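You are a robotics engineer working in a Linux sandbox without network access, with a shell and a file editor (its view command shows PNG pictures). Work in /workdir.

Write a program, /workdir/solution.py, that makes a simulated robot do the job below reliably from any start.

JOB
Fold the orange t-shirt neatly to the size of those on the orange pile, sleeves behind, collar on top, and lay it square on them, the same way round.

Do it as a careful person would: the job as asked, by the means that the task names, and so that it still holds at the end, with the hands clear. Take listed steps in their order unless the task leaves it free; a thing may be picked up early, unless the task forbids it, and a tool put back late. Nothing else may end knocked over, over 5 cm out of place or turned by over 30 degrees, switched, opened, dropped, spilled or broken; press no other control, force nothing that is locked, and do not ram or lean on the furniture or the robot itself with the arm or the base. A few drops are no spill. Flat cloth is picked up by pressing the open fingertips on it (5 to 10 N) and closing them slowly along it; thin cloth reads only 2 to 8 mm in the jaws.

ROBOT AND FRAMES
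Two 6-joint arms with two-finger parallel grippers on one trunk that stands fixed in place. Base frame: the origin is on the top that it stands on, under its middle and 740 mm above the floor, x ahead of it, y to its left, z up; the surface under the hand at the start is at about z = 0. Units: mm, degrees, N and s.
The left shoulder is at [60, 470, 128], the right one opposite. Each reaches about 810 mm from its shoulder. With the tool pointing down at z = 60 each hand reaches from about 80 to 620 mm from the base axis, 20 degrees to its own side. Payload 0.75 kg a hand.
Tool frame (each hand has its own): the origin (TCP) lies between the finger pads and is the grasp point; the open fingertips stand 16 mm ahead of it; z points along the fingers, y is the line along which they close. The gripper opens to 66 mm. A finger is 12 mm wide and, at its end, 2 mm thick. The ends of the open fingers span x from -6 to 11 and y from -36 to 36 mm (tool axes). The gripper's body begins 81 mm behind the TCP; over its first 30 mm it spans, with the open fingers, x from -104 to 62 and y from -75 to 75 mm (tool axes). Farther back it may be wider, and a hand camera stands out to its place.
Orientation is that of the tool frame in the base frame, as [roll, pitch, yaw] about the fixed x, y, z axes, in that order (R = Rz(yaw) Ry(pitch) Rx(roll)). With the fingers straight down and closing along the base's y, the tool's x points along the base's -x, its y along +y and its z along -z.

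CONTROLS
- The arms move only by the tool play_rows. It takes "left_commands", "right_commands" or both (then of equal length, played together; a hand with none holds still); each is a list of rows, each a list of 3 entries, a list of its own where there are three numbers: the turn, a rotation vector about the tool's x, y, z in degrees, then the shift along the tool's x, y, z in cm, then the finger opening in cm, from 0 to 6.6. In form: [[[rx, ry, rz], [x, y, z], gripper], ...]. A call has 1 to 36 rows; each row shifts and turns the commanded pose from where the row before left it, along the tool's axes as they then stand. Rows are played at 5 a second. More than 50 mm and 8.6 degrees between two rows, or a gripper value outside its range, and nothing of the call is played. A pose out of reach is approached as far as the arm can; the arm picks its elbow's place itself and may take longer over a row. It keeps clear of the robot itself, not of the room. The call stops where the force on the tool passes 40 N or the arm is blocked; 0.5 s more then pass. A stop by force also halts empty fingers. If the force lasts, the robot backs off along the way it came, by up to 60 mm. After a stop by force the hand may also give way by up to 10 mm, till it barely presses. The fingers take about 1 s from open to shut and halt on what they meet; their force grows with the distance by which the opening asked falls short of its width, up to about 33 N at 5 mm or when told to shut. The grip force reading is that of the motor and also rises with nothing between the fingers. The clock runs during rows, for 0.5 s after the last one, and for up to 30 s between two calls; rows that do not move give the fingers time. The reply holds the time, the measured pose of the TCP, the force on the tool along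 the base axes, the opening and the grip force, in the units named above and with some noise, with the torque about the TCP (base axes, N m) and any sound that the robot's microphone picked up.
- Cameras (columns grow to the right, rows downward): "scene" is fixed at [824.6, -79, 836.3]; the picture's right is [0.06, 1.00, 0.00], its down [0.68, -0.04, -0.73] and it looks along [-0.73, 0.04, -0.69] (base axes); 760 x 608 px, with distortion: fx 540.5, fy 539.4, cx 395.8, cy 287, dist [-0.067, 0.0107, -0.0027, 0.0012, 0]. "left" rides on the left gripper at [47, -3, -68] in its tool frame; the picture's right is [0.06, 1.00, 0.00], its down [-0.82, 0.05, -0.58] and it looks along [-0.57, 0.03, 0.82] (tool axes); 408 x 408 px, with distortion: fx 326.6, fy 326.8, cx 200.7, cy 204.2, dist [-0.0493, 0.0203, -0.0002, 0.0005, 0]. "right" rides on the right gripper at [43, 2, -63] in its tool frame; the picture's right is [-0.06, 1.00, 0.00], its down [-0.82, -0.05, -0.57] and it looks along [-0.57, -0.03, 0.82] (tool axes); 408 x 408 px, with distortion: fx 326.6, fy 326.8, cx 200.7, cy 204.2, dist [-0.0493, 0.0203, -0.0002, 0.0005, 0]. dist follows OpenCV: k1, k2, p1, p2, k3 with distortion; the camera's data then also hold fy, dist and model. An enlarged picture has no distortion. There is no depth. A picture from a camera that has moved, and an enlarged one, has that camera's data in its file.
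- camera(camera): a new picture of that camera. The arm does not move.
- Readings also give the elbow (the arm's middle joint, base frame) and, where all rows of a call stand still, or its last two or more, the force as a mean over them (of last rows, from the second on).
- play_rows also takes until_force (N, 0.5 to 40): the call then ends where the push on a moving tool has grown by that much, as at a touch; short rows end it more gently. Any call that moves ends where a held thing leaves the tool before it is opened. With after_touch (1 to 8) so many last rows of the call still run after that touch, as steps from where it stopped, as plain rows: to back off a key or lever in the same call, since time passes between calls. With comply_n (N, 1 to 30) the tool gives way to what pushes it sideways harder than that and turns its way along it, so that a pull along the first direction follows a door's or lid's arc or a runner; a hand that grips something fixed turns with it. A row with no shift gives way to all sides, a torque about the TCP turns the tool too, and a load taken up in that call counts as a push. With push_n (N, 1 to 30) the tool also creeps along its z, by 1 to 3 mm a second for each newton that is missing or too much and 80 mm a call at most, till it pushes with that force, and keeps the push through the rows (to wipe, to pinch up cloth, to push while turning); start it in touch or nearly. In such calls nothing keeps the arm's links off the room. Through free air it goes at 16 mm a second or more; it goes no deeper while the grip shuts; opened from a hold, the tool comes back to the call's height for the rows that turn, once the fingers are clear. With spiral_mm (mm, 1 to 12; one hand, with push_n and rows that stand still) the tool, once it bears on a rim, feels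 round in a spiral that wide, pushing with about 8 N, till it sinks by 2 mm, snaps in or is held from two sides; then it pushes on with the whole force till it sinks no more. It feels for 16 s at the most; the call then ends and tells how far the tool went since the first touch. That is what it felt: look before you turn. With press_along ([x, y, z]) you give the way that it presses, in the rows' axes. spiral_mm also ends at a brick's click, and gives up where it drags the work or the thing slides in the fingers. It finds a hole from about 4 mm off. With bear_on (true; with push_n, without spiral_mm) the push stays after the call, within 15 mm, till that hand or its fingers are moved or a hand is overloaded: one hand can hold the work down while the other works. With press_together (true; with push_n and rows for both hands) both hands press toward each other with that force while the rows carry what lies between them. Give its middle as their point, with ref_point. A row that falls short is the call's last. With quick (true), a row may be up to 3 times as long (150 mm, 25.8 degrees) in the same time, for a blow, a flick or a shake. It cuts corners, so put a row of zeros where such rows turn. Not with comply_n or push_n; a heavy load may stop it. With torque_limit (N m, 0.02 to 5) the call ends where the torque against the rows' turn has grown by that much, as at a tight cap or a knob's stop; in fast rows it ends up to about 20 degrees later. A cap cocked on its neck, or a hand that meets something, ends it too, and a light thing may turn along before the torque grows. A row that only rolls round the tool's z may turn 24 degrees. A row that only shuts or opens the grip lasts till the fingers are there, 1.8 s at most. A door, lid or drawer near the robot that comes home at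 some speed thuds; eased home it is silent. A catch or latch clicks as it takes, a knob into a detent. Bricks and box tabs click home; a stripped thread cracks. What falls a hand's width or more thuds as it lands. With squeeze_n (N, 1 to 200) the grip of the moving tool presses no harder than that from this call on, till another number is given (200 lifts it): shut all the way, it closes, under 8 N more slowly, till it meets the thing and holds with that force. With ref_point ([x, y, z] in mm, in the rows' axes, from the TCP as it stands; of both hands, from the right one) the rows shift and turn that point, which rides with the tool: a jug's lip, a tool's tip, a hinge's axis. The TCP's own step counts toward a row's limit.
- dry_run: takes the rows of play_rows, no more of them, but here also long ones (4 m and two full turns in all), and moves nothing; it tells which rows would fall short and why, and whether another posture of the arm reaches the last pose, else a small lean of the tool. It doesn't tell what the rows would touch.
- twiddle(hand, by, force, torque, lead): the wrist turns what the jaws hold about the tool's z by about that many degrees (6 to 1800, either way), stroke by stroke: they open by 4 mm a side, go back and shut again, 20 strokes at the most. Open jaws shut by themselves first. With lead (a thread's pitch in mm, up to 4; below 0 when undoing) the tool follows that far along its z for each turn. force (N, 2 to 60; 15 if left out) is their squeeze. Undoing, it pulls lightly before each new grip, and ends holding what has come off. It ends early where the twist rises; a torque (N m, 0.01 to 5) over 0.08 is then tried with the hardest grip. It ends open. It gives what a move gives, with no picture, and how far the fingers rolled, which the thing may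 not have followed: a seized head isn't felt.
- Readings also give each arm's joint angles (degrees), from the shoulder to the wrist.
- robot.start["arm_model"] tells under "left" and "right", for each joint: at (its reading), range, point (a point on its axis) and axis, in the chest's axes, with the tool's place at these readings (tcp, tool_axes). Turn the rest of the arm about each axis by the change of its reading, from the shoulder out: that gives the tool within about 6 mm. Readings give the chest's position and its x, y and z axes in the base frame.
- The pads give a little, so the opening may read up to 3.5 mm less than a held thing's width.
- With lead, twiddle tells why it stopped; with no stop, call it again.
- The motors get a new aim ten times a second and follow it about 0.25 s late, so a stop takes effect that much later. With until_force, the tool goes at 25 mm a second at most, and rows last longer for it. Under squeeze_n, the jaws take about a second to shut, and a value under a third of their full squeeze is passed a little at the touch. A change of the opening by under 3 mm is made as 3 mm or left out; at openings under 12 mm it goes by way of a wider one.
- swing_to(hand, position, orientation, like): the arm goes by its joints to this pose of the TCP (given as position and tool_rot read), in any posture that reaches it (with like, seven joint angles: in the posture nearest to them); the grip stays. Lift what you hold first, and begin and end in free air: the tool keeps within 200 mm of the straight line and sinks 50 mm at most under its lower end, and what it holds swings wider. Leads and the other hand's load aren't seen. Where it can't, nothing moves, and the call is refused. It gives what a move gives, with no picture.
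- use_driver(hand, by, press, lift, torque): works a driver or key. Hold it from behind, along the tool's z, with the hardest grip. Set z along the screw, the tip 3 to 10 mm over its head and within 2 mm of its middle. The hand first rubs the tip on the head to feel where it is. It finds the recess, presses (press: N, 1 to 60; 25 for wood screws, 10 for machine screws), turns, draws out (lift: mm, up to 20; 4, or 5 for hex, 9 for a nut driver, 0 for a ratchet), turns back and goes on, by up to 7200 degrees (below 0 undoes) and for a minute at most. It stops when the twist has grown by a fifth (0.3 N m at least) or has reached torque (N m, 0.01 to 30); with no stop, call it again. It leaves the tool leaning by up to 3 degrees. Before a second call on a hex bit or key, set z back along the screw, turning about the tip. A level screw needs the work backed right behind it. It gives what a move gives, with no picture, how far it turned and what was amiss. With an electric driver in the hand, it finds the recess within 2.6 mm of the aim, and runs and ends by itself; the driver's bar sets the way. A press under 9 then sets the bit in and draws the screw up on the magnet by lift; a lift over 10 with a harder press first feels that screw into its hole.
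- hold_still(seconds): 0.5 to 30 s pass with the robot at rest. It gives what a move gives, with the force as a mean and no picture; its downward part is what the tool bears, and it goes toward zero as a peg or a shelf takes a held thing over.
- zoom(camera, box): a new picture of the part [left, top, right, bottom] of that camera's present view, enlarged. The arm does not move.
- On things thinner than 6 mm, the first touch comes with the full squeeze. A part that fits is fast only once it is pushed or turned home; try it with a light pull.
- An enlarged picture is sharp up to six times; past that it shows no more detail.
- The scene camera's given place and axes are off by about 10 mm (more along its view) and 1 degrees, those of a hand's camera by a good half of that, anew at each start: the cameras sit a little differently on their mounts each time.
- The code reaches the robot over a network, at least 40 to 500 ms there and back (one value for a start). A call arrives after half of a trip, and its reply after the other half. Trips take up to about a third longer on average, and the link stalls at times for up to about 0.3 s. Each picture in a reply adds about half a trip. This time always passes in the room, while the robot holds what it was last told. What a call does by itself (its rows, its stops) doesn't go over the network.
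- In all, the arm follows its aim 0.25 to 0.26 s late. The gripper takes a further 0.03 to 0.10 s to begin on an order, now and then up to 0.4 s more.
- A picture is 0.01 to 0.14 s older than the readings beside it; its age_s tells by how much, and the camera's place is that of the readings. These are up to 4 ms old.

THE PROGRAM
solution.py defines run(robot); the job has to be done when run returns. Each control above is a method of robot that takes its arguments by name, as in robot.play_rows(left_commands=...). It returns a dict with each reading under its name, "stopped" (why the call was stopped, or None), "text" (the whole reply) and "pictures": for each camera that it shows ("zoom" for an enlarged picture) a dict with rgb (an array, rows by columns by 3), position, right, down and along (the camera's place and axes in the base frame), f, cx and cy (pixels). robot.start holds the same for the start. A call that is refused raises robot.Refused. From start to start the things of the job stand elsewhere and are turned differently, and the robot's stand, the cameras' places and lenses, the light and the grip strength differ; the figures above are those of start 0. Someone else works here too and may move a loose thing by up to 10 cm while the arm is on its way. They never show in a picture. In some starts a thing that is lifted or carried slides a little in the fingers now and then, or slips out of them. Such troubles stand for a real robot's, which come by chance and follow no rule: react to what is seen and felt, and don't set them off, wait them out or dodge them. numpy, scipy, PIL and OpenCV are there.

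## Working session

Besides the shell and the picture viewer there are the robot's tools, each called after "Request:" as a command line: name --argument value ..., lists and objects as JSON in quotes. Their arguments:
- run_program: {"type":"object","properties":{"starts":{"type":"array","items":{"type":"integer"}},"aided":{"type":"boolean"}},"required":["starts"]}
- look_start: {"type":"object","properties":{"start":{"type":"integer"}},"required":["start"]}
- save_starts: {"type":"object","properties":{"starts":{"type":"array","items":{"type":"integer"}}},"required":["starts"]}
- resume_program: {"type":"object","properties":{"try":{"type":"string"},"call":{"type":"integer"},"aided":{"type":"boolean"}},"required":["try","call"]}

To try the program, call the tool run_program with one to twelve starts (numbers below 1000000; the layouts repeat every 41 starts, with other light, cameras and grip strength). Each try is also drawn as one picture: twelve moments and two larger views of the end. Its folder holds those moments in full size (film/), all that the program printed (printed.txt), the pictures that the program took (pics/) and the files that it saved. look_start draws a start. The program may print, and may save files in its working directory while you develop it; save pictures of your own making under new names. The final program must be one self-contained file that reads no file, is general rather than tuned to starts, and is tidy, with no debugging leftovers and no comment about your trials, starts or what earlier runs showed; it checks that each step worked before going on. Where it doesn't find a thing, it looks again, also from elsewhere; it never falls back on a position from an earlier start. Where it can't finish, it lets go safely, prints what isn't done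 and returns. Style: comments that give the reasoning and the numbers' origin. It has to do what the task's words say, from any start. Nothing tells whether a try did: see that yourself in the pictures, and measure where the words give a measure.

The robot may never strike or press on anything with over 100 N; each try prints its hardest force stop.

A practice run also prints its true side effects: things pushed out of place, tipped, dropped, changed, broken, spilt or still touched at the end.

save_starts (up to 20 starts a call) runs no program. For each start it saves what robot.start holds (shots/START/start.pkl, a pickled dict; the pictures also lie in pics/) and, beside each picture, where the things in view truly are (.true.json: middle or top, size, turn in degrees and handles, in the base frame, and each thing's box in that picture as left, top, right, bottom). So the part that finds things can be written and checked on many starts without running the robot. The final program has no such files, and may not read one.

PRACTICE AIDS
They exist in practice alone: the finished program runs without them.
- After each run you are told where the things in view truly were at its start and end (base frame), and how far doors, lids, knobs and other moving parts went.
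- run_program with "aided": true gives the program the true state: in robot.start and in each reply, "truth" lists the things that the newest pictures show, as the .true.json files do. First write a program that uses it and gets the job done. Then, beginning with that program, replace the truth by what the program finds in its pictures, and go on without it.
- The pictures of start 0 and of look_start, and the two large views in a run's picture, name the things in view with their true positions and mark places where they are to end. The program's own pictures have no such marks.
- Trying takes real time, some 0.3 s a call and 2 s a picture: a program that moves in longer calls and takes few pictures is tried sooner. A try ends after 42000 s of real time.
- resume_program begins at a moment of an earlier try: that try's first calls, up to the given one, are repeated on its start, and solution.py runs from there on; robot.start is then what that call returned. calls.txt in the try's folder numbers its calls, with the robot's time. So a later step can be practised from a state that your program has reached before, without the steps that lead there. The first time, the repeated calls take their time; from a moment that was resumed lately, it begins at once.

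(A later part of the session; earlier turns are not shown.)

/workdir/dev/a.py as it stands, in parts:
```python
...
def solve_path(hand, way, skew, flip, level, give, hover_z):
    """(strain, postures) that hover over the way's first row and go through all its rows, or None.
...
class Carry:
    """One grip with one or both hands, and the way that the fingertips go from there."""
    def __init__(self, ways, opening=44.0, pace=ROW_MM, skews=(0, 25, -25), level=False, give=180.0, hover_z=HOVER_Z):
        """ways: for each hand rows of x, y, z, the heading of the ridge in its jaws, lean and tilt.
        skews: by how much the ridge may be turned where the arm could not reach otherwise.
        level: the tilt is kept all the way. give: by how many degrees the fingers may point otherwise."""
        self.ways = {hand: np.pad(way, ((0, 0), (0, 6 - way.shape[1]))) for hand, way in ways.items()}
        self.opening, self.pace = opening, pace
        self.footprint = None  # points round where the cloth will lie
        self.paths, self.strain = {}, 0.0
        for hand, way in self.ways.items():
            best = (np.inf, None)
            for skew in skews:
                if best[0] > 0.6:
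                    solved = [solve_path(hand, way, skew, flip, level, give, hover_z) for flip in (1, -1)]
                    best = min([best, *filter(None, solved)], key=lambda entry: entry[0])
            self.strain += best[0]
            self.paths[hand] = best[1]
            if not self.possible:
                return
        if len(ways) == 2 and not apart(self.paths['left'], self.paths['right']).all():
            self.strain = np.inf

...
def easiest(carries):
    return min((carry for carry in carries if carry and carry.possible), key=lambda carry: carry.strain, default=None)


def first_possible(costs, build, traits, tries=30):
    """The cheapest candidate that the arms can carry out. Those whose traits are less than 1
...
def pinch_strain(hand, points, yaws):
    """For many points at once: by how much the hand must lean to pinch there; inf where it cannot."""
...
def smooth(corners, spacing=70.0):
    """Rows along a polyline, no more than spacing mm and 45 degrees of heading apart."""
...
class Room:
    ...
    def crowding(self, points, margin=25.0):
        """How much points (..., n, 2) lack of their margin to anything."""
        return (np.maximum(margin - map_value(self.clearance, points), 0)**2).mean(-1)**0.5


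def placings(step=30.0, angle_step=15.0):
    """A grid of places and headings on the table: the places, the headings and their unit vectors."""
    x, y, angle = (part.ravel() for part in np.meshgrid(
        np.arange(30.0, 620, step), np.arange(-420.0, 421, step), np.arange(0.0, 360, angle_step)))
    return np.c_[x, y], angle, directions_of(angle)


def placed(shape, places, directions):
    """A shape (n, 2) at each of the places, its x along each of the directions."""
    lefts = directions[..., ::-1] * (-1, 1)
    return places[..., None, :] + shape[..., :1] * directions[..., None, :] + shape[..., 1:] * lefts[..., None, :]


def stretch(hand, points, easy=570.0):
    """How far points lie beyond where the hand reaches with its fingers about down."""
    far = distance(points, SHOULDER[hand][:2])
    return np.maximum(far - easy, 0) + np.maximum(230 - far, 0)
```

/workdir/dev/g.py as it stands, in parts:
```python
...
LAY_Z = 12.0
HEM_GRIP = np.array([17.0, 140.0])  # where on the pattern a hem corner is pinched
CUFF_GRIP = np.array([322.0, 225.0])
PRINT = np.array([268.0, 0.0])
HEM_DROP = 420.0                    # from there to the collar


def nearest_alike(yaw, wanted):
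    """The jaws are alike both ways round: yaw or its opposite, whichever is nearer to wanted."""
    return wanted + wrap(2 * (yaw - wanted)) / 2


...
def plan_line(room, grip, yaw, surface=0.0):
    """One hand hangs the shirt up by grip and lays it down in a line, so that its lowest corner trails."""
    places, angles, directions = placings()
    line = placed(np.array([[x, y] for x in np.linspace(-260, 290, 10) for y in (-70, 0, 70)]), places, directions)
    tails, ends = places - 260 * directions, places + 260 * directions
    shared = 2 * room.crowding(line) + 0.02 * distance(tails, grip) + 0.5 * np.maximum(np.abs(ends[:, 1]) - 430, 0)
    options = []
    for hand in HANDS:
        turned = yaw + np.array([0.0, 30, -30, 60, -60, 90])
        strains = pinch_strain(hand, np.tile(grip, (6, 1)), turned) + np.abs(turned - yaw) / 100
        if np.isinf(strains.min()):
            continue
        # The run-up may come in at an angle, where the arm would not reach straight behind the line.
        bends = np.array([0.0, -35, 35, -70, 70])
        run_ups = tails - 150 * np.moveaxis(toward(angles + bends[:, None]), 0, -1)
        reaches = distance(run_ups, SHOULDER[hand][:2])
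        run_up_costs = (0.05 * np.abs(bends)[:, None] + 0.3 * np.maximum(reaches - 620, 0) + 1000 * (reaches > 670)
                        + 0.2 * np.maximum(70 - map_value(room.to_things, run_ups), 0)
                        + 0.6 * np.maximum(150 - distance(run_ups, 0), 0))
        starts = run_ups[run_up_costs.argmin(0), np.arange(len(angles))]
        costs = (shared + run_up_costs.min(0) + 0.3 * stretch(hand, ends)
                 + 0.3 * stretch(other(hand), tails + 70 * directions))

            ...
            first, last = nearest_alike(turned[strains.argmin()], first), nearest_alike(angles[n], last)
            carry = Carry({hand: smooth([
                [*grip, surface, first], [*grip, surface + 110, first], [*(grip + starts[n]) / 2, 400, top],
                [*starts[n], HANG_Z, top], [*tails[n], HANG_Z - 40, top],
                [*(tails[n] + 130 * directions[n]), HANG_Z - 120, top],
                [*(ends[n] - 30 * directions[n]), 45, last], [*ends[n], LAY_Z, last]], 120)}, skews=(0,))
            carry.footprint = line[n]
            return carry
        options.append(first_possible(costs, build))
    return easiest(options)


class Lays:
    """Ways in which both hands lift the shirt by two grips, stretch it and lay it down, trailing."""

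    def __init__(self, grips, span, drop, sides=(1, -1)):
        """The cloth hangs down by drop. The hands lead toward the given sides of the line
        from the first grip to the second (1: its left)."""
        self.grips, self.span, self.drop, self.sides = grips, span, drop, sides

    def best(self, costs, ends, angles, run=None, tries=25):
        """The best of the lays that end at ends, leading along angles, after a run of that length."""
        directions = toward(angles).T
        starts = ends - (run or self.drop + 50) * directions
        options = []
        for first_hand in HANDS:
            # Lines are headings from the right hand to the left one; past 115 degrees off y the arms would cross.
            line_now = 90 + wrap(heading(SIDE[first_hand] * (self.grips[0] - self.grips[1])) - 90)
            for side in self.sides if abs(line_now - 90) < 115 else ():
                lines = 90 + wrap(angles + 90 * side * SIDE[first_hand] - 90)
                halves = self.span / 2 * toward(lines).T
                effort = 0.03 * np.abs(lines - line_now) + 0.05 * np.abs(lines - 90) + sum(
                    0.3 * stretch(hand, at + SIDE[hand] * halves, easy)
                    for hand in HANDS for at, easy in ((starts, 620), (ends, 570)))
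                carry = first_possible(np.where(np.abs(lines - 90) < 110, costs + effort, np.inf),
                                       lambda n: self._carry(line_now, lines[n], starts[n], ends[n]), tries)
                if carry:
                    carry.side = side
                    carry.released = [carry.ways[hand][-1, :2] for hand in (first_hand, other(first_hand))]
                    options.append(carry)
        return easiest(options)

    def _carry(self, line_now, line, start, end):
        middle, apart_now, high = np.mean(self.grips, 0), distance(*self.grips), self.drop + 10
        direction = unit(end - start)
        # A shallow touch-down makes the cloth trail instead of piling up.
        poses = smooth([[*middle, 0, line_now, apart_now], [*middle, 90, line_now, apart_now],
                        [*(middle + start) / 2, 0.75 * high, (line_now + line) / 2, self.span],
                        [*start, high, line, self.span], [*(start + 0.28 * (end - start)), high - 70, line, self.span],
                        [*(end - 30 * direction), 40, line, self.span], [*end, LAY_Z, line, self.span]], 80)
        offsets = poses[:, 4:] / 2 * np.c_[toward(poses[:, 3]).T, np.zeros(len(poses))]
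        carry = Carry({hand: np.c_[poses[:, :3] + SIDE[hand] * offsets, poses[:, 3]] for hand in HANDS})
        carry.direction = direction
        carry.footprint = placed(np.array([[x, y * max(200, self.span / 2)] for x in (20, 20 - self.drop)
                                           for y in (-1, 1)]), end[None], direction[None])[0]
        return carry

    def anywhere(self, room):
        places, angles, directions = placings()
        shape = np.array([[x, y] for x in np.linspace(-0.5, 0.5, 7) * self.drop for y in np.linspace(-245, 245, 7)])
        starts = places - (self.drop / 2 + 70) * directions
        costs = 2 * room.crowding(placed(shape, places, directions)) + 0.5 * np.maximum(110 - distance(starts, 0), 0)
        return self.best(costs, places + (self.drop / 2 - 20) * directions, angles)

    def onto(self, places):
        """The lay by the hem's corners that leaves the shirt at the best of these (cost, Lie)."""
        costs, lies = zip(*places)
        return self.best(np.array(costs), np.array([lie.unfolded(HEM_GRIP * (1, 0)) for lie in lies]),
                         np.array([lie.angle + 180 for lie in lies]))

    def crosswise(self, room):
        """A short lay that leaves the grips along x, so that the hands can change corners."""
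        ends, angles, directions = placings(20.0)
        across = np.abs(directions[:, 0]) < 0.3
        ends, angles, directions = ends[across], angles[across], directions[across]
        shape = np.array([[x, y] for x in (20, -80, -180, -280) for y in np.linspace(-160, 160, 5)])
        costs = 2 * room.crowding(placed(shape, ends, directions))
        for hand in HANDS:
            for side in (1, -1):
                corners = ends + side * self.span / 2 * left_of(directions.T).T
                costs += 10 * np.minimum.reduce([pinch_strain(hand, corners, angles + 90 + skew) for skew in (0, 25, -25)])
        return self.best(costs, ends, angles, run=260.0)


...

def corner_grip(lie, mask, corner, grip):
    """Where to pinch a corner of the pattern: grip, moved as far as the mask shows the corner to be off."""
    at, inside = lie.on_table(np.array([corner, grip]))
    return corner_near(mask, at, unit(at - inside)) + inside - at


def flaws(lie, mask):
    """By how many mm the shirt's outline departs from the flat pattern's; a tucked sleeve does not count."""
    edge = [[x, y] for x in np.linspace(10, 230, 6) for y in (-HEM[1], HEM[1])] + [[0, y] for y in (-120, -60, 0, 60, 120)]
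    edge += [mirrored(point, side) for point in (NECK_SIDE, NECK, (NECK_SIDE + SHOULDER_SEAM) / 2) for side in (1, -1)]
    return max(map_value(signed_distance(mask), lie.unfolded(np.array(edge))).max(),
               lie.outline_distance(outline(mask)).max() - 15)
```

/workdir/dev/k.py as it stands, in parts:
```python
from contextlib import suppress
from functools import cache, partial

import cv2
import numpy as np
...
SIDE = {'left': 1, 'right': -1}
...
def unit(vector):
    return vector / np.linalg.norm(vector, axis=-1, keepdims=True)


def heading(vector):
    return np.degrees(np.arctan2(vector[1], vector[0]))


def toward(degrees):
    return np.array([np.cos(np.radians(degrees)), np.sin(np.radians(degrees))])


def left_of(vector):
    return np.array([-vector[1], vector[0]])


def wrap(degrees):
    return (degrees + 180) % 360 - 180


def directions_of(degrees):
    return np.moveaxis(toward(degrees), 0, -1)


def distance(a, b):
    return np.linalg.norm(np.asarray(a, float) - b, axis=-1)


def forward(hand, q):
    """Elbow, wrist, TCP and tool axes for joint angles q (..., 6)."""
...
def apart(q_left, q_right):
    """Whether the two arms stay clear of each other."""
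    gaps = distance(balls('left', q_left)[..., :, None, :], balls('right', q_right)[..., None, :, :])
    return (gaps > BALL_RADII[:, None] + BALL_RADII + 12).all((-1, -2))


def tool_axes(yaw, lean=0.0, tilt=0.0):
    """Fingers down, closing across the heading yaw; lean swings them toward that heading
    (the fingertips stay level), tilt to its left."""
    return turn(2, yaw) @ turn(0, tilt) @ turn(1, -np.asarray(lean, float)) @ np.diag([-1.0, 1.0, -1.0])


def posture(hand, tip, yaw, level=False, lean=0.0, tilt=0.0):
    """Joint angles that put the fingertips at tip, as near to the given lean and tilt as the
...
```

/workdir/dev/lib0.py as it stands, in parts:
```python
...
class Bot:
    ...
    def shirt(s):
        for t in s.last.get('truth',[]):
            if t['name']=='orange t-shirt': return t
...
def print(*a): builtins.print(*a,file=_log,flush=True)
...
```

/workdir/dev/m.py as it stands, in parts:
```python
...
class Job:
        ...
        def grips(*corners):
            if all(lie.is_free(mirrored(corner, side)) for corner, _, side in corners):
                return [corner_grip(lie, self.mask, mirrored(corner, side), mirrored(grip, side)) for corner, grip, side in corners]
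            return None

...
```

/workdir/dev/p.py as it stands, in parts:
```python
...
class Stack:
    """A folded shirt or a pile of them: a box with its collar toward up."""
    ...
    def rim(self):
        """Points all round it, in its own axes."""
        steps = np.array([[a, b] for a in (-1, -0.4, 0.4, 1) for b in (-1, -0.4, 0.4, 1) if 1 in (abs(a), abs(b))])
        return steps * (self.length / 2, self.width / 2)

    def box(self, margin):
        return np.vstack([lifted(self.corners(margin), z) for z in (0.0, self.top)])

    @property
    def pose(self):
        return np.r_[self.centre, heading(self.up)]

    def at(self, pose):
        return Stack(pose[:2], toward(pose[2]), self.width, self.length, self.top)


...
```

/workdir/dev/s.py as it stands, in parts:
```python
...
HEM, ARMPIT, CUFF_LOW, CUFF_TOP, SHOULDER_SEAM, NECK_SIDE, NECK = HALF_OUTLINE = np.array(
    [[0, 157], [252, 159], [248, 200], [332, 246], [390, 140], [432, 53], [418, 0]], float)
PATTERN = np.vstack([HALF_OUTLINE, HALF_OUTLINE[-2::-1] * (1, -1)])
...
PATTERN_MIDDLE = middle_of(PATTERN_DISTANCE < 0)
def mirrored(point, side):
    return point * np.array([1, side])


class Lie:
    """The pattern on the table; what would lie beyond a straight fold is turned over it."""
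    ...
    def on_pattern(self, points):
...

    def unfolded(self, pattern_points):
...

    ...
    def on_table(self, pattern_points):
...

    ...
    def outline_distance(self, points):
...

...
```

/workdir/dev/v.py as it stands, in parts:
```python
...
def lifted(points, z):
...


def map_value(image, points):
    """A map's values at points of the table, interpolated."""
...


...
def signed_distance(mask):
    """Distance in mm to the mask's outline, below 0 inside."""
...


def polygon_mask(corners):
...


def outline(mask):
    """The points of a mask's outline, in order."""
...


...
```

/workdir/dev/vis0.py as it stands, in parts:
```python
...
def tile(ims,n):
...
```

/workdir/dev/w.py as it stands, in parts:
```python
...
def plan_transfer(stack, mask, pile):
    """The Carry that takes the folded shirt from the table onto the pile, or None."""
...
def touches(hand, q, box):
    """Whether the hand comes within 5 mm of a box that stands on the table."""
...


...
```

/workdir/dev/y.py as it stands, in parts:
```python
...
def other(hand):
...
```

```bash
cd /workdir/dev; python - <<'E'
g=open('g.py').read()
g=g.replace("PRINT = np.array([268.0, 0.0])\n","PRINT = np.array([[268.0, 0.0], [325.0, 0.0]])  # the print's light and dark part\n")
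g=g.replace("HEM_DROP = 420.0                    # from there to the collar\n","HEM_DROP, CUFF_DROP, ENDS_DROP = 420.0, 345.0, 290.0  # how far the shirt hangs below each pair of grips\n")
g=g.replace("""    options = []
    for hand in HANDS:
        turned""","""    traits = np.c_[places / 50, 3 * directions]
    options = []
    for hand in HANDS:
        turned""")
g=g.replace("options.append(first_possible(costs, build))","options.append(first_possible(costs, build, traits))")
g=g.replace("np.moveaxis(toward(angles + bends[:, None]), 0, -1)","directions_of(angles + bends[:, None])")
i=g.index("class Lays"); j=g.index("def corner_grip")
g=g[:i]+'''class Lays:
    """Ways in which both hands lift the shirt by two grips, stretch it and lay it down, trailing."""

    def __init__(self, grips, span, drop, sides=(1, -1)):
        """The cloth hangs down by drop. The hands lead toward the given sides of the line
        from the first grip to the second (1: its left)."""
        self.grips, self.span, self.drop, self.sides = grips, span, drop, sides

    def best(self, costs, ends, angles, run=None):
        """The best of the lays that end at ends, leading along angles, after a run of that length."""
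        directions = directions_of(angles)
        starts = ends - (run or self.drop + 50) * directions
        costs = costs + 0.5 * np.maximum(110 - distance(starts, 0), 0)
        options = []
        for first_hand in HANDS:
            # Lines are headings from the right hand to the left one; past 115 degrees off y the arms would cross.
            line_now = 90 + wrap(heading(SIDE[first_hand] * (self.grips[0] - self.grips[1])) - 90)
            within = all(min(pinch_strain(hand, np.tile(grip, (3, 1)), line_now + np.array([0, 25, -25]))) < np.inf
                         for hand, grip in zip((first_hand, other(first_hand)), self.grips))
            for side in self.sides if within and abs(line_now - 90) < 115 else ():
                lines = 90 + wrap(angles + 90 * side * SIDE[first_hand] - 90)
                halves = self.span / 2 * directions_of(lines)
                stretches = np.array([stretch(hand, at + SIDE[hand] * halves, easy)
                                      for hand in HANDS for at, easy in ((starts, 620), (ends, 570))])
                effort = 0.03 * np.abs(lines - line_now) + 0.05 * np.abs(lines - 90) + 0.3 * stretches.sum(0)
                carry = first_possible(np.where((np.abs(lines - 90) < 110) & (stretches < 130).all(0), costs + effort, np.inf),
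                                       lambda n: self._carry(line_now, lines[n], starts[n], ends[n]),
                                       np.c_[ends / 50, 3 * directions])
                if carry:
                    carry.side = side
                    carry.released = [carry.ways[hand][-1, :2] for hand in (first_hand, other(first_hand))]
                    options.append(carry)
        return easiest(options)

    def _carry(self, line_now, line, start, end):
        middle, apart_now, high = np.mean(self.grips, 0), distance(*self.grips), self.drop + 10
        direction = unit(end - start)
        # A shallow touch-down makes the cloth trail instead of piling up.
        poses = smooth([[*middle, 0, line_now, apart_now], [*middle, 90, line_now, apart_now],
                        [*(middle + start) / 2, 0.75 * high, (line_now + line) / 2, self.span],
                        [*start, high, line, self.span], [*(start + 0.28 * (end - start)), high - 70, line, self.span],
                        [*(end - 30 * direction), 40, line, self.span], [*end, LAY_Z, line, self.span]], 80)
        offsets = lifted(poses[:, 4:] / 2 * directions_of(poses[:, 3]), 0.0)
        carry = Carry({hand: np.c_[poses[:, :3] + SIDE[hand] * offsets, poses[:, 3]] for hand in HANDS})
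        carry.direction = direction
        carry.footprint = placed(np.array([[x, y * max(200, self.span / 2)] for x in (20, 20 - self.drop)
                                           for y in (-1, 1)]), end, direction)
        return carry

    def anywhere(self, room, by_cuffs=False):
        """Wherever there is room; by the cuffs, so that the hem can best be taken next."""
        places, angles, directions = placings()
        shape = np.array([[x, y] for x in np.linspace(-0.5, 0.5, 7) * self.drop for y in np.linspace(-245, 245, 7)])
        costs = 2 * room.crowding(placed(shape, places, directions))
        ends = places + (self.drop / 2 - 20) * directions
        if by_cuffs:
            near = costs < costs.min() + 70
            costs[~near] = np.inf
            costs[near] += np.minimum(hem_access(ends[near] - (CUFF_GRIP - HEM_GRIP)[0] * directions[near], angles[near]),
                                      CHANGE_OF_HANDS)
        return self.best(costs, ends, angles)

    def onto(self, places):
        """The lay by the hem's corners that leaves the shirt at the best of these (cost, Lie)."""
        costs, lies = zip(*places)
        return self.best(np.array(costs), np.array([lie.unfolded(HEM_GRIP * (1, 0)) for lie in lies]),
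                         np.array([lie.angle + 180 for lie in lies]))

    def crosswise(self, room):
        """A short lay that leaves the hem about along x, so that the hands can change corners."""
        ends, angles, directions = placings(20.0, 10.0)
        shape = np.array([[x, y] for x in (20, -80, -180, -280) for y in np.linspace(-160, 160, 5)])
        across = (np.abs(directions[:, 0]) < 0.3) & (np.abs(ends[:, 1]) < 250)
        ends, angles, directions = ends[across], angles[across], directions[across]
        costs = 2 * room.crowding(placed(shape, ends, directions)) + hem_access(ends, angles + 180)
        return self.best(costs, ends, angles, run=260.0)


def hem_access(middles, angles):
    """How awkward it is to take the hem of shirts that lie back up, collar toward angles, with the
    left hand at the left corner, as the last lay needs it; inf where that cannot be done."""
    costs = np.where(np.abs(wrap(angles)) < 106, 0.05 * np.abs(wrap(angles)), np.inf)
    for hand in HANDS:
        good = np.isfinite(costs)
        corners = middles[good] + SIDE[hand] * (HEM_GRIP[1] + 8) * directions_of(angles[good] + 90)
        costs[good] += 20 * np.min([pinch_strain(hand, corners, angles[good] + 90 + skew) + abs(skew) / 100
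                                    for skew in (0, 25, -25)], 0)
    return costs


def facing(lie, marks, back_up):
    """1 if the part of the shirt before the fold has its front up, else -1.
    marks: where the print's two parts are seen, if they are. back_up: it was laid so."""
    beyond = lie.beyond(lie.unfolded(PRINT))
    for mark, spot, past in zip(marks, lie.on_table(PRINT), beyond):
        if mark is not None and distance(mark, spot) < 70 and abs(past) > 20:
            return -np.sign(past)
    if back_up:
        return -1
    return np.sign(beyond[np.argmax(np.abs(beyond))]) * (1 if marks == [None, None] else -1)


'''+g[j:]
g=g.replace("marks == [None, None]","all(mark is None for mark in marks)")
i=g.index("def flaws")
g=g[:i]+'''def flaws(lie, mask):
    """By how many mm the shirt's outline departs from the flat pattern's. A tucked sleeve does
    not count, and a pleat at the hem counts little, since both end up inside."""
    edge = [[x, y] for x in np.linspace(40, 230, 6) for y in (-HEM[1], HEM[1])] + [[22, y] for y in (-120, -60, 0, 60, 120)]
    edge += [mirrored(point, side) for point in (NECK_SIDE, NECK, (NECK_SIDE + SHOULDER_SEAM) / 2) for side in (1, -1)]
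    return max(map_value(signed_distance(mask), lie.unfolded(np.array(edge))).max(),
               lie.outline_distance(outline(mask)).max() - 15)
'''
g=g.replace("""

def nearest_alike""","""CHANGE_OF_HANDS = 60.0  # what an extra lay costs, in the measure of the other costs


def nearest_alike""",1)
g=g.replace("grips\nCHANGE","grips\nCHANGE")
open('g.py','w').write(g)
E
sed -n 1,20p g.py
cat > f.py <<'E'


# ---------------------------------------------------------------------------
# Folding
# ---------------------------------------------------------------------------

SLEEVE_X = 305.0  # where along the pattern the sleeves are pinched
HEM_BITE = 24.0   # and how far from the hem the sides are; farther in, the corner flops back
# The side folds taper toward the hem. That gives the flaps there enough cloth to stay down,
# and makes up for the width that the cross fold squeezes out of them.
HEM_TAPER = 15.0
SIDE_LOOP, CROSS_LOOP = 33.0, 14.0  # cloth that the round of a fold and the pinched ridge take up
SHOULDER_Y = 68.0                   # the cross fold's grips hold both the shoulder and the sleeve's flap
COLLAR_EXTRA = 6.0                  # the collar's tips stand out beyond the shoulders


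def fold_places(room):
    """(cost, Lie) where both hands reach all of the flat shirt: straight ahead, hem near.
    The collar has to clear the pole once it is folded over, unless the table is too short for that."""
    hem_x = np.clip(room.far_edge - 442, 68, 108)
    places = []
    for y, angle in ((0, 0), (20, 0), (-20, 0), (0, 10), (0, -10)):
        lie = Lie(*((hem_x, y) + PATTERN_MIDDLE[0] * toward(angle)), angle)
        lacking = np.maximum(25 - map_value(room.to_things, lie.unfolded(PATTERN)), 0)
        places.append((lacking.max() + 0.5 * abs(y) + 1.5 * abs(angle), lie))
    return places


def edge_at(mask, start, direction):
    """How far from start the mask ends along direction."""
    steps = np.arange(0.0, 320)
    return steps[map_value(mask, start + steps[:, None] * direction) > 0.5].max(initial=0)


def side_edges(lie, mask, side, stations):
    """How far the shirt reaches to one side of its middle line at these x of the pattern."""
    return np.array([edge_at(mask, lie.unfolded(np.array([x, 0.0])), side * left_of(lie.up)) for x in stations])


def tracked(lie, mask, open_sides):
    """The pattern's place from the parts of the outline that no fold has changed."""
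    points = outline(mask)
    numbers = before = np.r_[lie.origin, lie.angle]
    for tolerance in (12, 5, 3):
        x, y = Lie(*numbers).on_pattern(points).T
        use = (x > 370) & (np.abs(y) < 72)
        for side in open_sides:
            use |= (x > 45) & (x < 225) & (side * y > 0)
        if use.sum() < 30:
            break
        # The collar alone tells little of the angle; without a side, the hem is taken to have stayed.
        def misfit(n):
            hem_moved = Lie(*before).on_pattern(Lie(*n).unfolded(np.zeros(2)))[1]
            return np.r_[Lie(*n).outline_distance(points[use]), np.full(0 if open_sides else 20, hem_moved)]
        numbers = least_squares(misfit, numbers, loss='cauchy', f_scale=tolerance, x_scale=(1, 1, 0.3)).x
    return Lie(*numbers)


def fold_way(edge, goal, inward, bite, opening, land, last_tilt):
    """The way that turns the cloth's edge over from edge to goal. The inner finger bites this far
    in from the edge and the outer one stands on the table, so little cloth is gathered."""
    start, end = edge + bite * inward, goal - bite * inward
    free = distance(start, end) / 2 + 5
    # The arc is high, so that the flap hangs and does not shove the shirt. The fingers end
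    # pointing back at the fold, as the cloth runs.
    rows = [[*(start - opening / 2 * inward), 0, 0]] + [
        [*(start + part * (end - start)), z, swing * last_tilt]
        for part, z, swing in ((0, 0.35 * free + 8, 0), (0.2, 0.75 * free + 10, 0), (0.5, 0.9 * free + 12, 0.3),
                               (0.8, 0.65 * free + 12, 0.7), (1.04, 0.2 * free + land, 1), (1, land, 1))]
    return np.array([[x, y, z, heading(inward) - 90, 0, tilt] for x, y, z, tilt in rows])


def side_way(lie, side, x, reach, goal, last_tilt):
    """The way for the edge at x of the pattern, from reach to goal beside the middle line."""
    edge, landing = lie.unfolded(np.array([[x, side * reach], [x, side * goal]]))
    return fold_way(edge, landing, -side * left_of(lie.up), 25.0, 36.0, 14.0, last_tilt)


def plan_side_fold(lie, side, grips):
    """One or both hands turn a side over. grips: (x, reach, goal) for each, the hem's first."""
    options = []
    for tilt in (-50.0, -25.0, 0.0):
        ways = [side_way(lie, side, *grip, tilt if grip[0] > 150 else -45.0) for grip in grips]
        # The far hand comes across to the hem, which it only reaches with its jaws askew.
        options += [Carry(dict(zip(hands, ways)), 36.0, 22.0, (0, 25, -25, 45, -45)) for hands in (HANDS, HANDS[::-1])]
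        for carry in options[-2:]:
            carry.strain += (50 + tilt) / 500
    return easiest(options)


def cross_fold_x(length):
    """Where on the pattern to fold across, for the collar's half to come out this long."""
    return NECK_SIDE[0] - length - COLLAR_EXTRA - CROSS_LOOP


def plan_cross_fold(lie, edges, length):
    """Both hands turn the shoulders at edges over onto the hem."""
    fold = cross_fold_x(length)
    ways = []
    for edge, opposite in zip(edges, edges[::-1]):
        x, y = lie.on_pattern(edge)
        way = fold_way(edge, lie.unfolded(np.array([2 * fold + CROSS_LOOP - x, y])), -lie.up, 38.0, 44.0, 22.0, -40.0)
        # The hands are wider than the grips are apart, so their fingers lean toward each other.
        way[:, 4] = np.sign(toward(way[0, 3]) @ (opposite - edge))
        ways.append(way)
    for lean in (30, 40, 50):
        leaning = [way * [1, 1, 1, 1, lean, 1] for way in ways]
        if carry := easiest(Carry(dict(zip(hands, leaning)), pace=30.0) for hands in (HANDS, HANDS[::-1])):
            return carry
    return None


def folded_at(lie, pile):
    """Where the folded shirt will lie."""
    middle = cross_fold_x(pile.length) - pile.length / 2
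    return Stack(lie.unfolded(np.array([middle, 0.0])), -lie.up, pile.width, pile.length, 0.0)
E
cat > t14.py <<'E'
import os
os.environ['MODS']='k.py v.py c.py y.py p.py s.py a.py g.py f.py u.py w.py'
exec(open('/workdir/dev/d.py').read())
from multiprocessing import Pool
pile=Stack(np.array([300.,300]),toward(170),189,229,42)
def one(a):
    hx,y,ang=a
    lie=Lie(*((hx,y)+PATTERN_MIDDLE[0]*toward(ang)),ang); out=[]; t=time.time()
    for side in (1,-1):
        for sl in (165,235):
            c=plan_side_fold(lie,side,[(24,157,2*79+SIDE_LOOP-157),(305,sl,2*94+SIDE_LOOP-sl)])
            out.append('%.2f'%c.strain if c else ' -- ')
    c=plan_cross_fold(lie,[lie.unfolded(np.array([425.,s*68])) for s in (1,-1)],229); out.append('X%.2f'%c.strain if c else 'X --')
    st=folded_at(lie,pile); st.length=235
    c=plan_transfer(st,polygon_mask(st.corners()),pile); out.append('T%.2f'%c.strain if c else 'T --')
    return '%s %s %.1fs'%(a,' '.join(out),time.time()-t)
print('\n'.join(Pool(2).map(one,[(hx,y,a) for hx in (60,75,90,108,125) for y,a in ((0,0),(20,0),(35,0),(0,8),(15,-8),(15,8))])))
E
OMP_NUM_THREADS=1 python t14.py
```

```text
# ---------------------------------------------------------------------------
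# Spreading the shirt
# ---------------------------------------------------------------------------

HANG_Z = 535.0   # the shirt's longest line, from a hem corner to the far sleeve, hangs free
LAY_Z = 12.0
HEM_GRIP = np.array([17.0, 140.0])  # where on the pattern a hem corner is pinched
CUFF_GRIP = np.array([322.0, 225.0])
PRINT = np.array([[268.0, 0.0], [325.0, 0.0]])  # the print's light and dark part
HEM_DROP, CUFF_DROP, ENDS_DROP = 420.0, 345.0, 290.0  # how far the shirt hangs below each pair of grips
CHANGE_OF_HANDS = 60.0  # what an extra lay costs, in the measure of the other costs


def nearest_alike(yaw, wanted):
    """The jaws are alike both ways round: yaw or its opposite, whichever is nearer to wanted."""
    return wanted + wrap(2 * (yaw - wanted)) / 2


(60, 0, 0) 1.42  --  1.44  --  X -- T -- 1.1s
(60, 20, 0) 1.47  --  1.24  --  X -- T -- 1.0s
(60, 35, 0) 1.89  --  1.33 2.07 X -- T -- 1.3s
(60, 0, 8) 1.26 1.30 0.98  --  X -- T -- 0.8s
(60, 15, -8) 1.12  --  1.29 1.30 X -- T -- 1.2s
(60, 15, 8) 1.77  --  1.27 2.07 X -- T -- 0.9s
(75, 0, 0) 1.23  --  1.23  --  X0.42 T -- 0.8s
(75, 20, 0) 1.26 1.32 1.41  --  X -- T -- 0.9s
(75, 35, 0) 1.38 1.44 0.59 0.64 X -- T -- 0.9s
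(75, 0, 8) 1.49  --  1.01  --  X -- T -- 0.7s
(75, 15, -8) 1.26  --  1.88  --  X -- T -- 1.0s
(75, 15, 8)  --   --  0.85 1.59 X0.90 T -- 0.7s
(90, 0, 0) 1.20  --  1.20  --  X0.62 T -- 0.7s
(90, 20, 0) 1.61  --  0.63 0.67 X -- T -- 0.8s
(90, 35, 0) 1.28 1.34 0.41 0.45 X -- T -- 0.7s
(90, 0, 8) 1.70  --  0.73 0.77 X0.15 T -- 0.8s
(90, 15, -8) 0.97 1.01 1.46  --  X -- T -- 0.8s
(90, 15, 8)  --   --  0.67 0.70 X0.14 T -- 0.7s
(108, 0, 0) 0.69 0.74 0.69 0.74 X0.14 T -- 0.7s
(108, 20, 0) 1.05 1.10 0.61 0.65 X0.15 T -- 0.6s
(108, 35, 0) 1.19 1.24 0.43 0.46 X0.19 T -- 0.6s
(108, 0, 8) 0.91 0.95 0.72 0.75 X0.22 T -- 0.7s
(108, 15, -8) 0.80 0.84 0.62 0.67 X0.40 T -- 0.7s
(108, 15, 8) 1.00 1.04 0.63 0.67 X0.45 T -- 0.5s
(125, 0, 0) 0.69 0.74 0.69 0.74 X0.16 T -- 0.5s
(125, 20, 0) 0.77 0.82 0.69 0.72 X0.18 T -- 0.6s
(125, 35, 0) 1.26 1.31 0.44 0.47 X0.25 T -- 0.5s
(125, 0, 8) 0.68 0.73 0.73 0.77 X0.29 T -- 0.6s
(125, 15, -8) 0.80 0.84 0.50 0.54 X0.26 T -- 0.6s
(125, 15, 8) 0.74 0.80 0.55 0.61 X0.29 T -- 0.6s
```

```bash
cd /workdir/dev; python - <<'E'
a=open('a.py').read()
i=a.index("        self.paths, self.strain = {}, 0.0"); j=a.index("    @property\n    def possible")
a=a[:i]+'''        self.paths, self.strain = {}, np.inf
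        choices = []
        for hand, way in self.ways.items():
            found = []
            for skew in skews:
                if min((strain for strain, _ in found), default=1) > 0.6 or (len(ways) == 2 and len(skews) > 3):
                    found += filter(None, (solve_path(hand, way, skew, flip, level, give, hover_z) for flip in (1, -1)))
            if not found:
                return
            choices.append(found)
        for chosen in sorted(product(*choices), key=lambda chosen: sum(strain for strain, _ in chosen)):
            paths = {hand: path for hand, (_, path) in zip(ways, chosen)}
            if len(ways) == 1 or apart(paths['left'], paths['right']).all():
                self.paths, self.strain = paths, sum(strain for strain, _ in chosen)
                return

'''+a[j:]
open('a.py','w').write(a)
k=open('k.py').read()
k=k.replace("from functools import cache, partial\n","from functools import cache, partial\nfrom itertools import product\n")
open('k.py','w').write(k)
E
cat > t15.py <<'E'
import os
os.environ['MODS']='k.py v.py c.py y.py p.py s.py a.py g.py f.py u.py w.py'
exec(open('/workdir/dev/d.py').read())
pile=Stack(np.array([300.,300]),toward(170),189,229,42)
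st=Stack(np.array([190.,0]),toward(180),189,235,50)
C=Carry
class Carry(C):
    def __init__(s,ways,*a,**k):
        C.__init__(s,ways,*a,**k); print(s.strain)
        for h,w in ways.items():
            for flip in (1,-1):
                print(h,flip)
                for *p,yaw,lean,tilt in w:
                    wish=(yaw+90*(1-flip),flip*lean,flip*tilt); q=posture(h,np.array(p),wish[0],False,*wish[1:])
                    print('  ',np.array(p),q,q is not None and '%.0f'%np.degrees(np.arccos(min(1,forward(h,q)[3][:,2]@tool_axes(*wish)[:,2]))),q is not None and touches(h,q,pile))
plan_transfer(st,polygon_mask(st.corners()),pile)
E
OMP_NUM_THREADS=1 python t15.py
```

```text
inf
right 1
   [ 245.5 -100.2   25.4] [ 46.5  11.5 138.9 112.6  37.6 123.7] 0 False
   [245.5 -50.2  25.4] [ 53.   16.  130.8 115.3  33.  127.2] 0 False
   [245.5 -50.2  70. ] [ 53.    8.5 129.4 101.5  30.2 143.4] 0 False
   [225.5 -55.2 140. ] [ 54.   -2.8 132.   99.5  31.8 150. ] 7 False
   [205.5 -55.2 244.3] [  59.   -14.   116.6   46.1   35.9 -149.1] 0 False
   [202.   24.2 244.3] [  67.5   -1.7  103.6   34.8   29.4 -133. ] 0 False
   [198.6 103.7 244.3] [  73.1   11.6   86.4   20.3   29.1 -114.8] 0 False
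   [195.2 183.3 244.3] [ 77.1  27.4  62.4   7.6  35.5 -99.3] 0 False
   [191.7 263.  244.3] [ 80.   46.8  32.5  -0.   38.7 -90. ] 7 False
   [200.3 261.5 213.2] [ 79.1  45.2  41.5   1.5  31.3 -91.7] 7 False
   [251.4 252.5 183.8] [  73.8   46.2   45.3   12.1   27.2 -103.7] 7 False
   [297.4 244.4 144. ] [  69.1   49.4   47.    24.3   24.  -117.6] 7 False
   [328.  239.  102.4] [  68.1   56.    37.9    9.1   31.3 -104.6] 5 False
   [345.1 236.   73. ] [  66.5   58.8   38.2   12.8   28.7 -109. ] 5 False
right -1
   [ 245.5 -100.2   25.4] [ 45.8  11.9 138.2 111.4  37.9 -55.5] 0 False
   [245.5 -50.2  25.4] [ 52.3  16.4 130.1 114.   33.3 -52. ] 0 False
   [245.5 -50.2  70. ] [ 52.3   8.9 128.7 100.4  30.6 -36. ] 0 False
   [225.5 -55.2 140. ] [ 54.8  -3.2 127.1  77.7  28.9  -8. ] 0 False
   [205.5 -55.2 244.3] [ 58.1 -13.5 116.2  46.7  36.5  29.9] 0 False
   [202.   24.2 244.3] [ 66.7  -1.4 103.2  35.7  29.9  45.8] 0 False
   [198.6 103.7 244.3] [72.5 11.8 86.1 21.3 29.4 64. ] 0 False
   [195.2 183.3 244.3] [76.5 27.5 62.2  8.4 35.7 79.7] 0 False
   [191.7 263.  244.3] [79.5 46.8 32.5  0.7 38.7 89.2] 7 False
   [200.3 261.5 213.2] [78.6 45.3 41.4  2.4 31.4 87.3] 7 False
   [251.4 252.5 183.8] [73.3 46.4 44.9 13.  27.4 75.3] 7 False
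   [297.4 244.4 144. ] [68.6 49.7 46.4 25.  24.5 61.6] 7 False
   [328.  239.  102.4] [67.6 56.3 37.3  9.8 31.7 74.6] 5 False
   [345.1 236.   73. ] [66.  59.1 37.5 13.4 29.1 70.2] 5 False
left 1
   [245.5 100.2  25.4] [ -45.8   11.9  138.2 -111.4   37.9   55.5] 0 True
   [245.5  50.2  25.4] [ -52.3   16.4  130.1 -114.    33.3   52. ] 0 False
   [245.5  50.2  70. ] [ -52.3    8.9  128.7 -100.4   30.6   36. ] 0 False
   [225.5  55.2 140. ] [-54.8  -3.2 127.1 -77.7  28.9   8. ] 0 False
   [205.5  55.2 244.3] [-58.1 -13.5 116.2 -46.7  36.5 -29.9] 0 False
   [206.9 134.5 244.3] [-40.1 -18.5 121.1 -57.6  62.  -10.6] 10 False
   [208.2 213.7 244.3] [-23.1 -25.1 126.4 -56.8  78.7  -0.8] 10 False
   [209.6 292.8 244.3] [ -0.8 -34.7 132.5 -54.5  91.   10.2] 0 False
   [210.9 371.8 244.3] [  4.4 -20.3 116.7 -34.  113.7  16.4] 24 False
   [219.4 370.3 213.2] [  3.9 -17.7 120.5 -32.9 108.1  19.8] 24 False
   [270.5 361.3 183.8] [  4.4 -13.3 120.8 -35.8  95.2  22.2] 17 False
   [316.5 353.2 144. ] [  4.5  -8.8 123.9 -40.1  80.2  27.1] 14 False
   [347.2 347.7 102.4] [  3.   12.4 111.4 -39.9  89.1  32.6] 17 False
   [364.2 344.7  73. ] [  3.5  15.4 113.1 -42.7  81.7  36.3] 12 False
left -1
   [245.5 100.2  25.4] [ -46.5   11.5  138.9 -112.6   37.6 -123.7] 0 True
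   [245.5  50.2  25.4] [ -53.    16.   130.8 -115.3   33.  -127.2] 0 False
   [245.5  50.2  70. ] [ -53.     8.5  129.4 -101.5   30.2 -143.4] 0 False
   [225.5  55.2 140. ] [-57.4  -3.6 122.9 -55.3  29.2 164.8] 7 False
   [205.5  55.2 244.3] [-59.  -14.  116.6 -46.1  35.9 149.1] 0 False
   [206.9 134.5 244.3] [-40.7 -19.3 121.7 -57.4  61.6 168.8] 10 False
   [208.2 213.7 244.3] [ -17.6  -28.8  137.9  -72.1   76.8 -166.2] 15 False
   [209.6 292.8 244.3] [  -2.5  -27.9  128.4  -52.7   97.9 -168.4] 10 False
   [210.9 371.8 244.3] [   4.9  -21.2  117.2  -33.9  114.3 -163.3] 24 False
   [219.4 370.3 213.2] [   4.4  -18.6  121.   -32.7  108.7 -160. ] 24 False
   [270.5 361.3 183.8] [   4.8  -14.2  121.5  -35.7   95.6 -157.6] 17 False
   [316.5 353.2 144. ] [   4.7   -9.7  124.8  -40.1   80.3 -152.7] 14 False
   [347.2 347.7 102.4] [   3.3   11.6  112.4  -39.7   89.1 -147.1] 17 False
   [364.2 344.7  73. ] [   2.7   17.5  110.2  -40.1   86.  -145.1] 17 False
```

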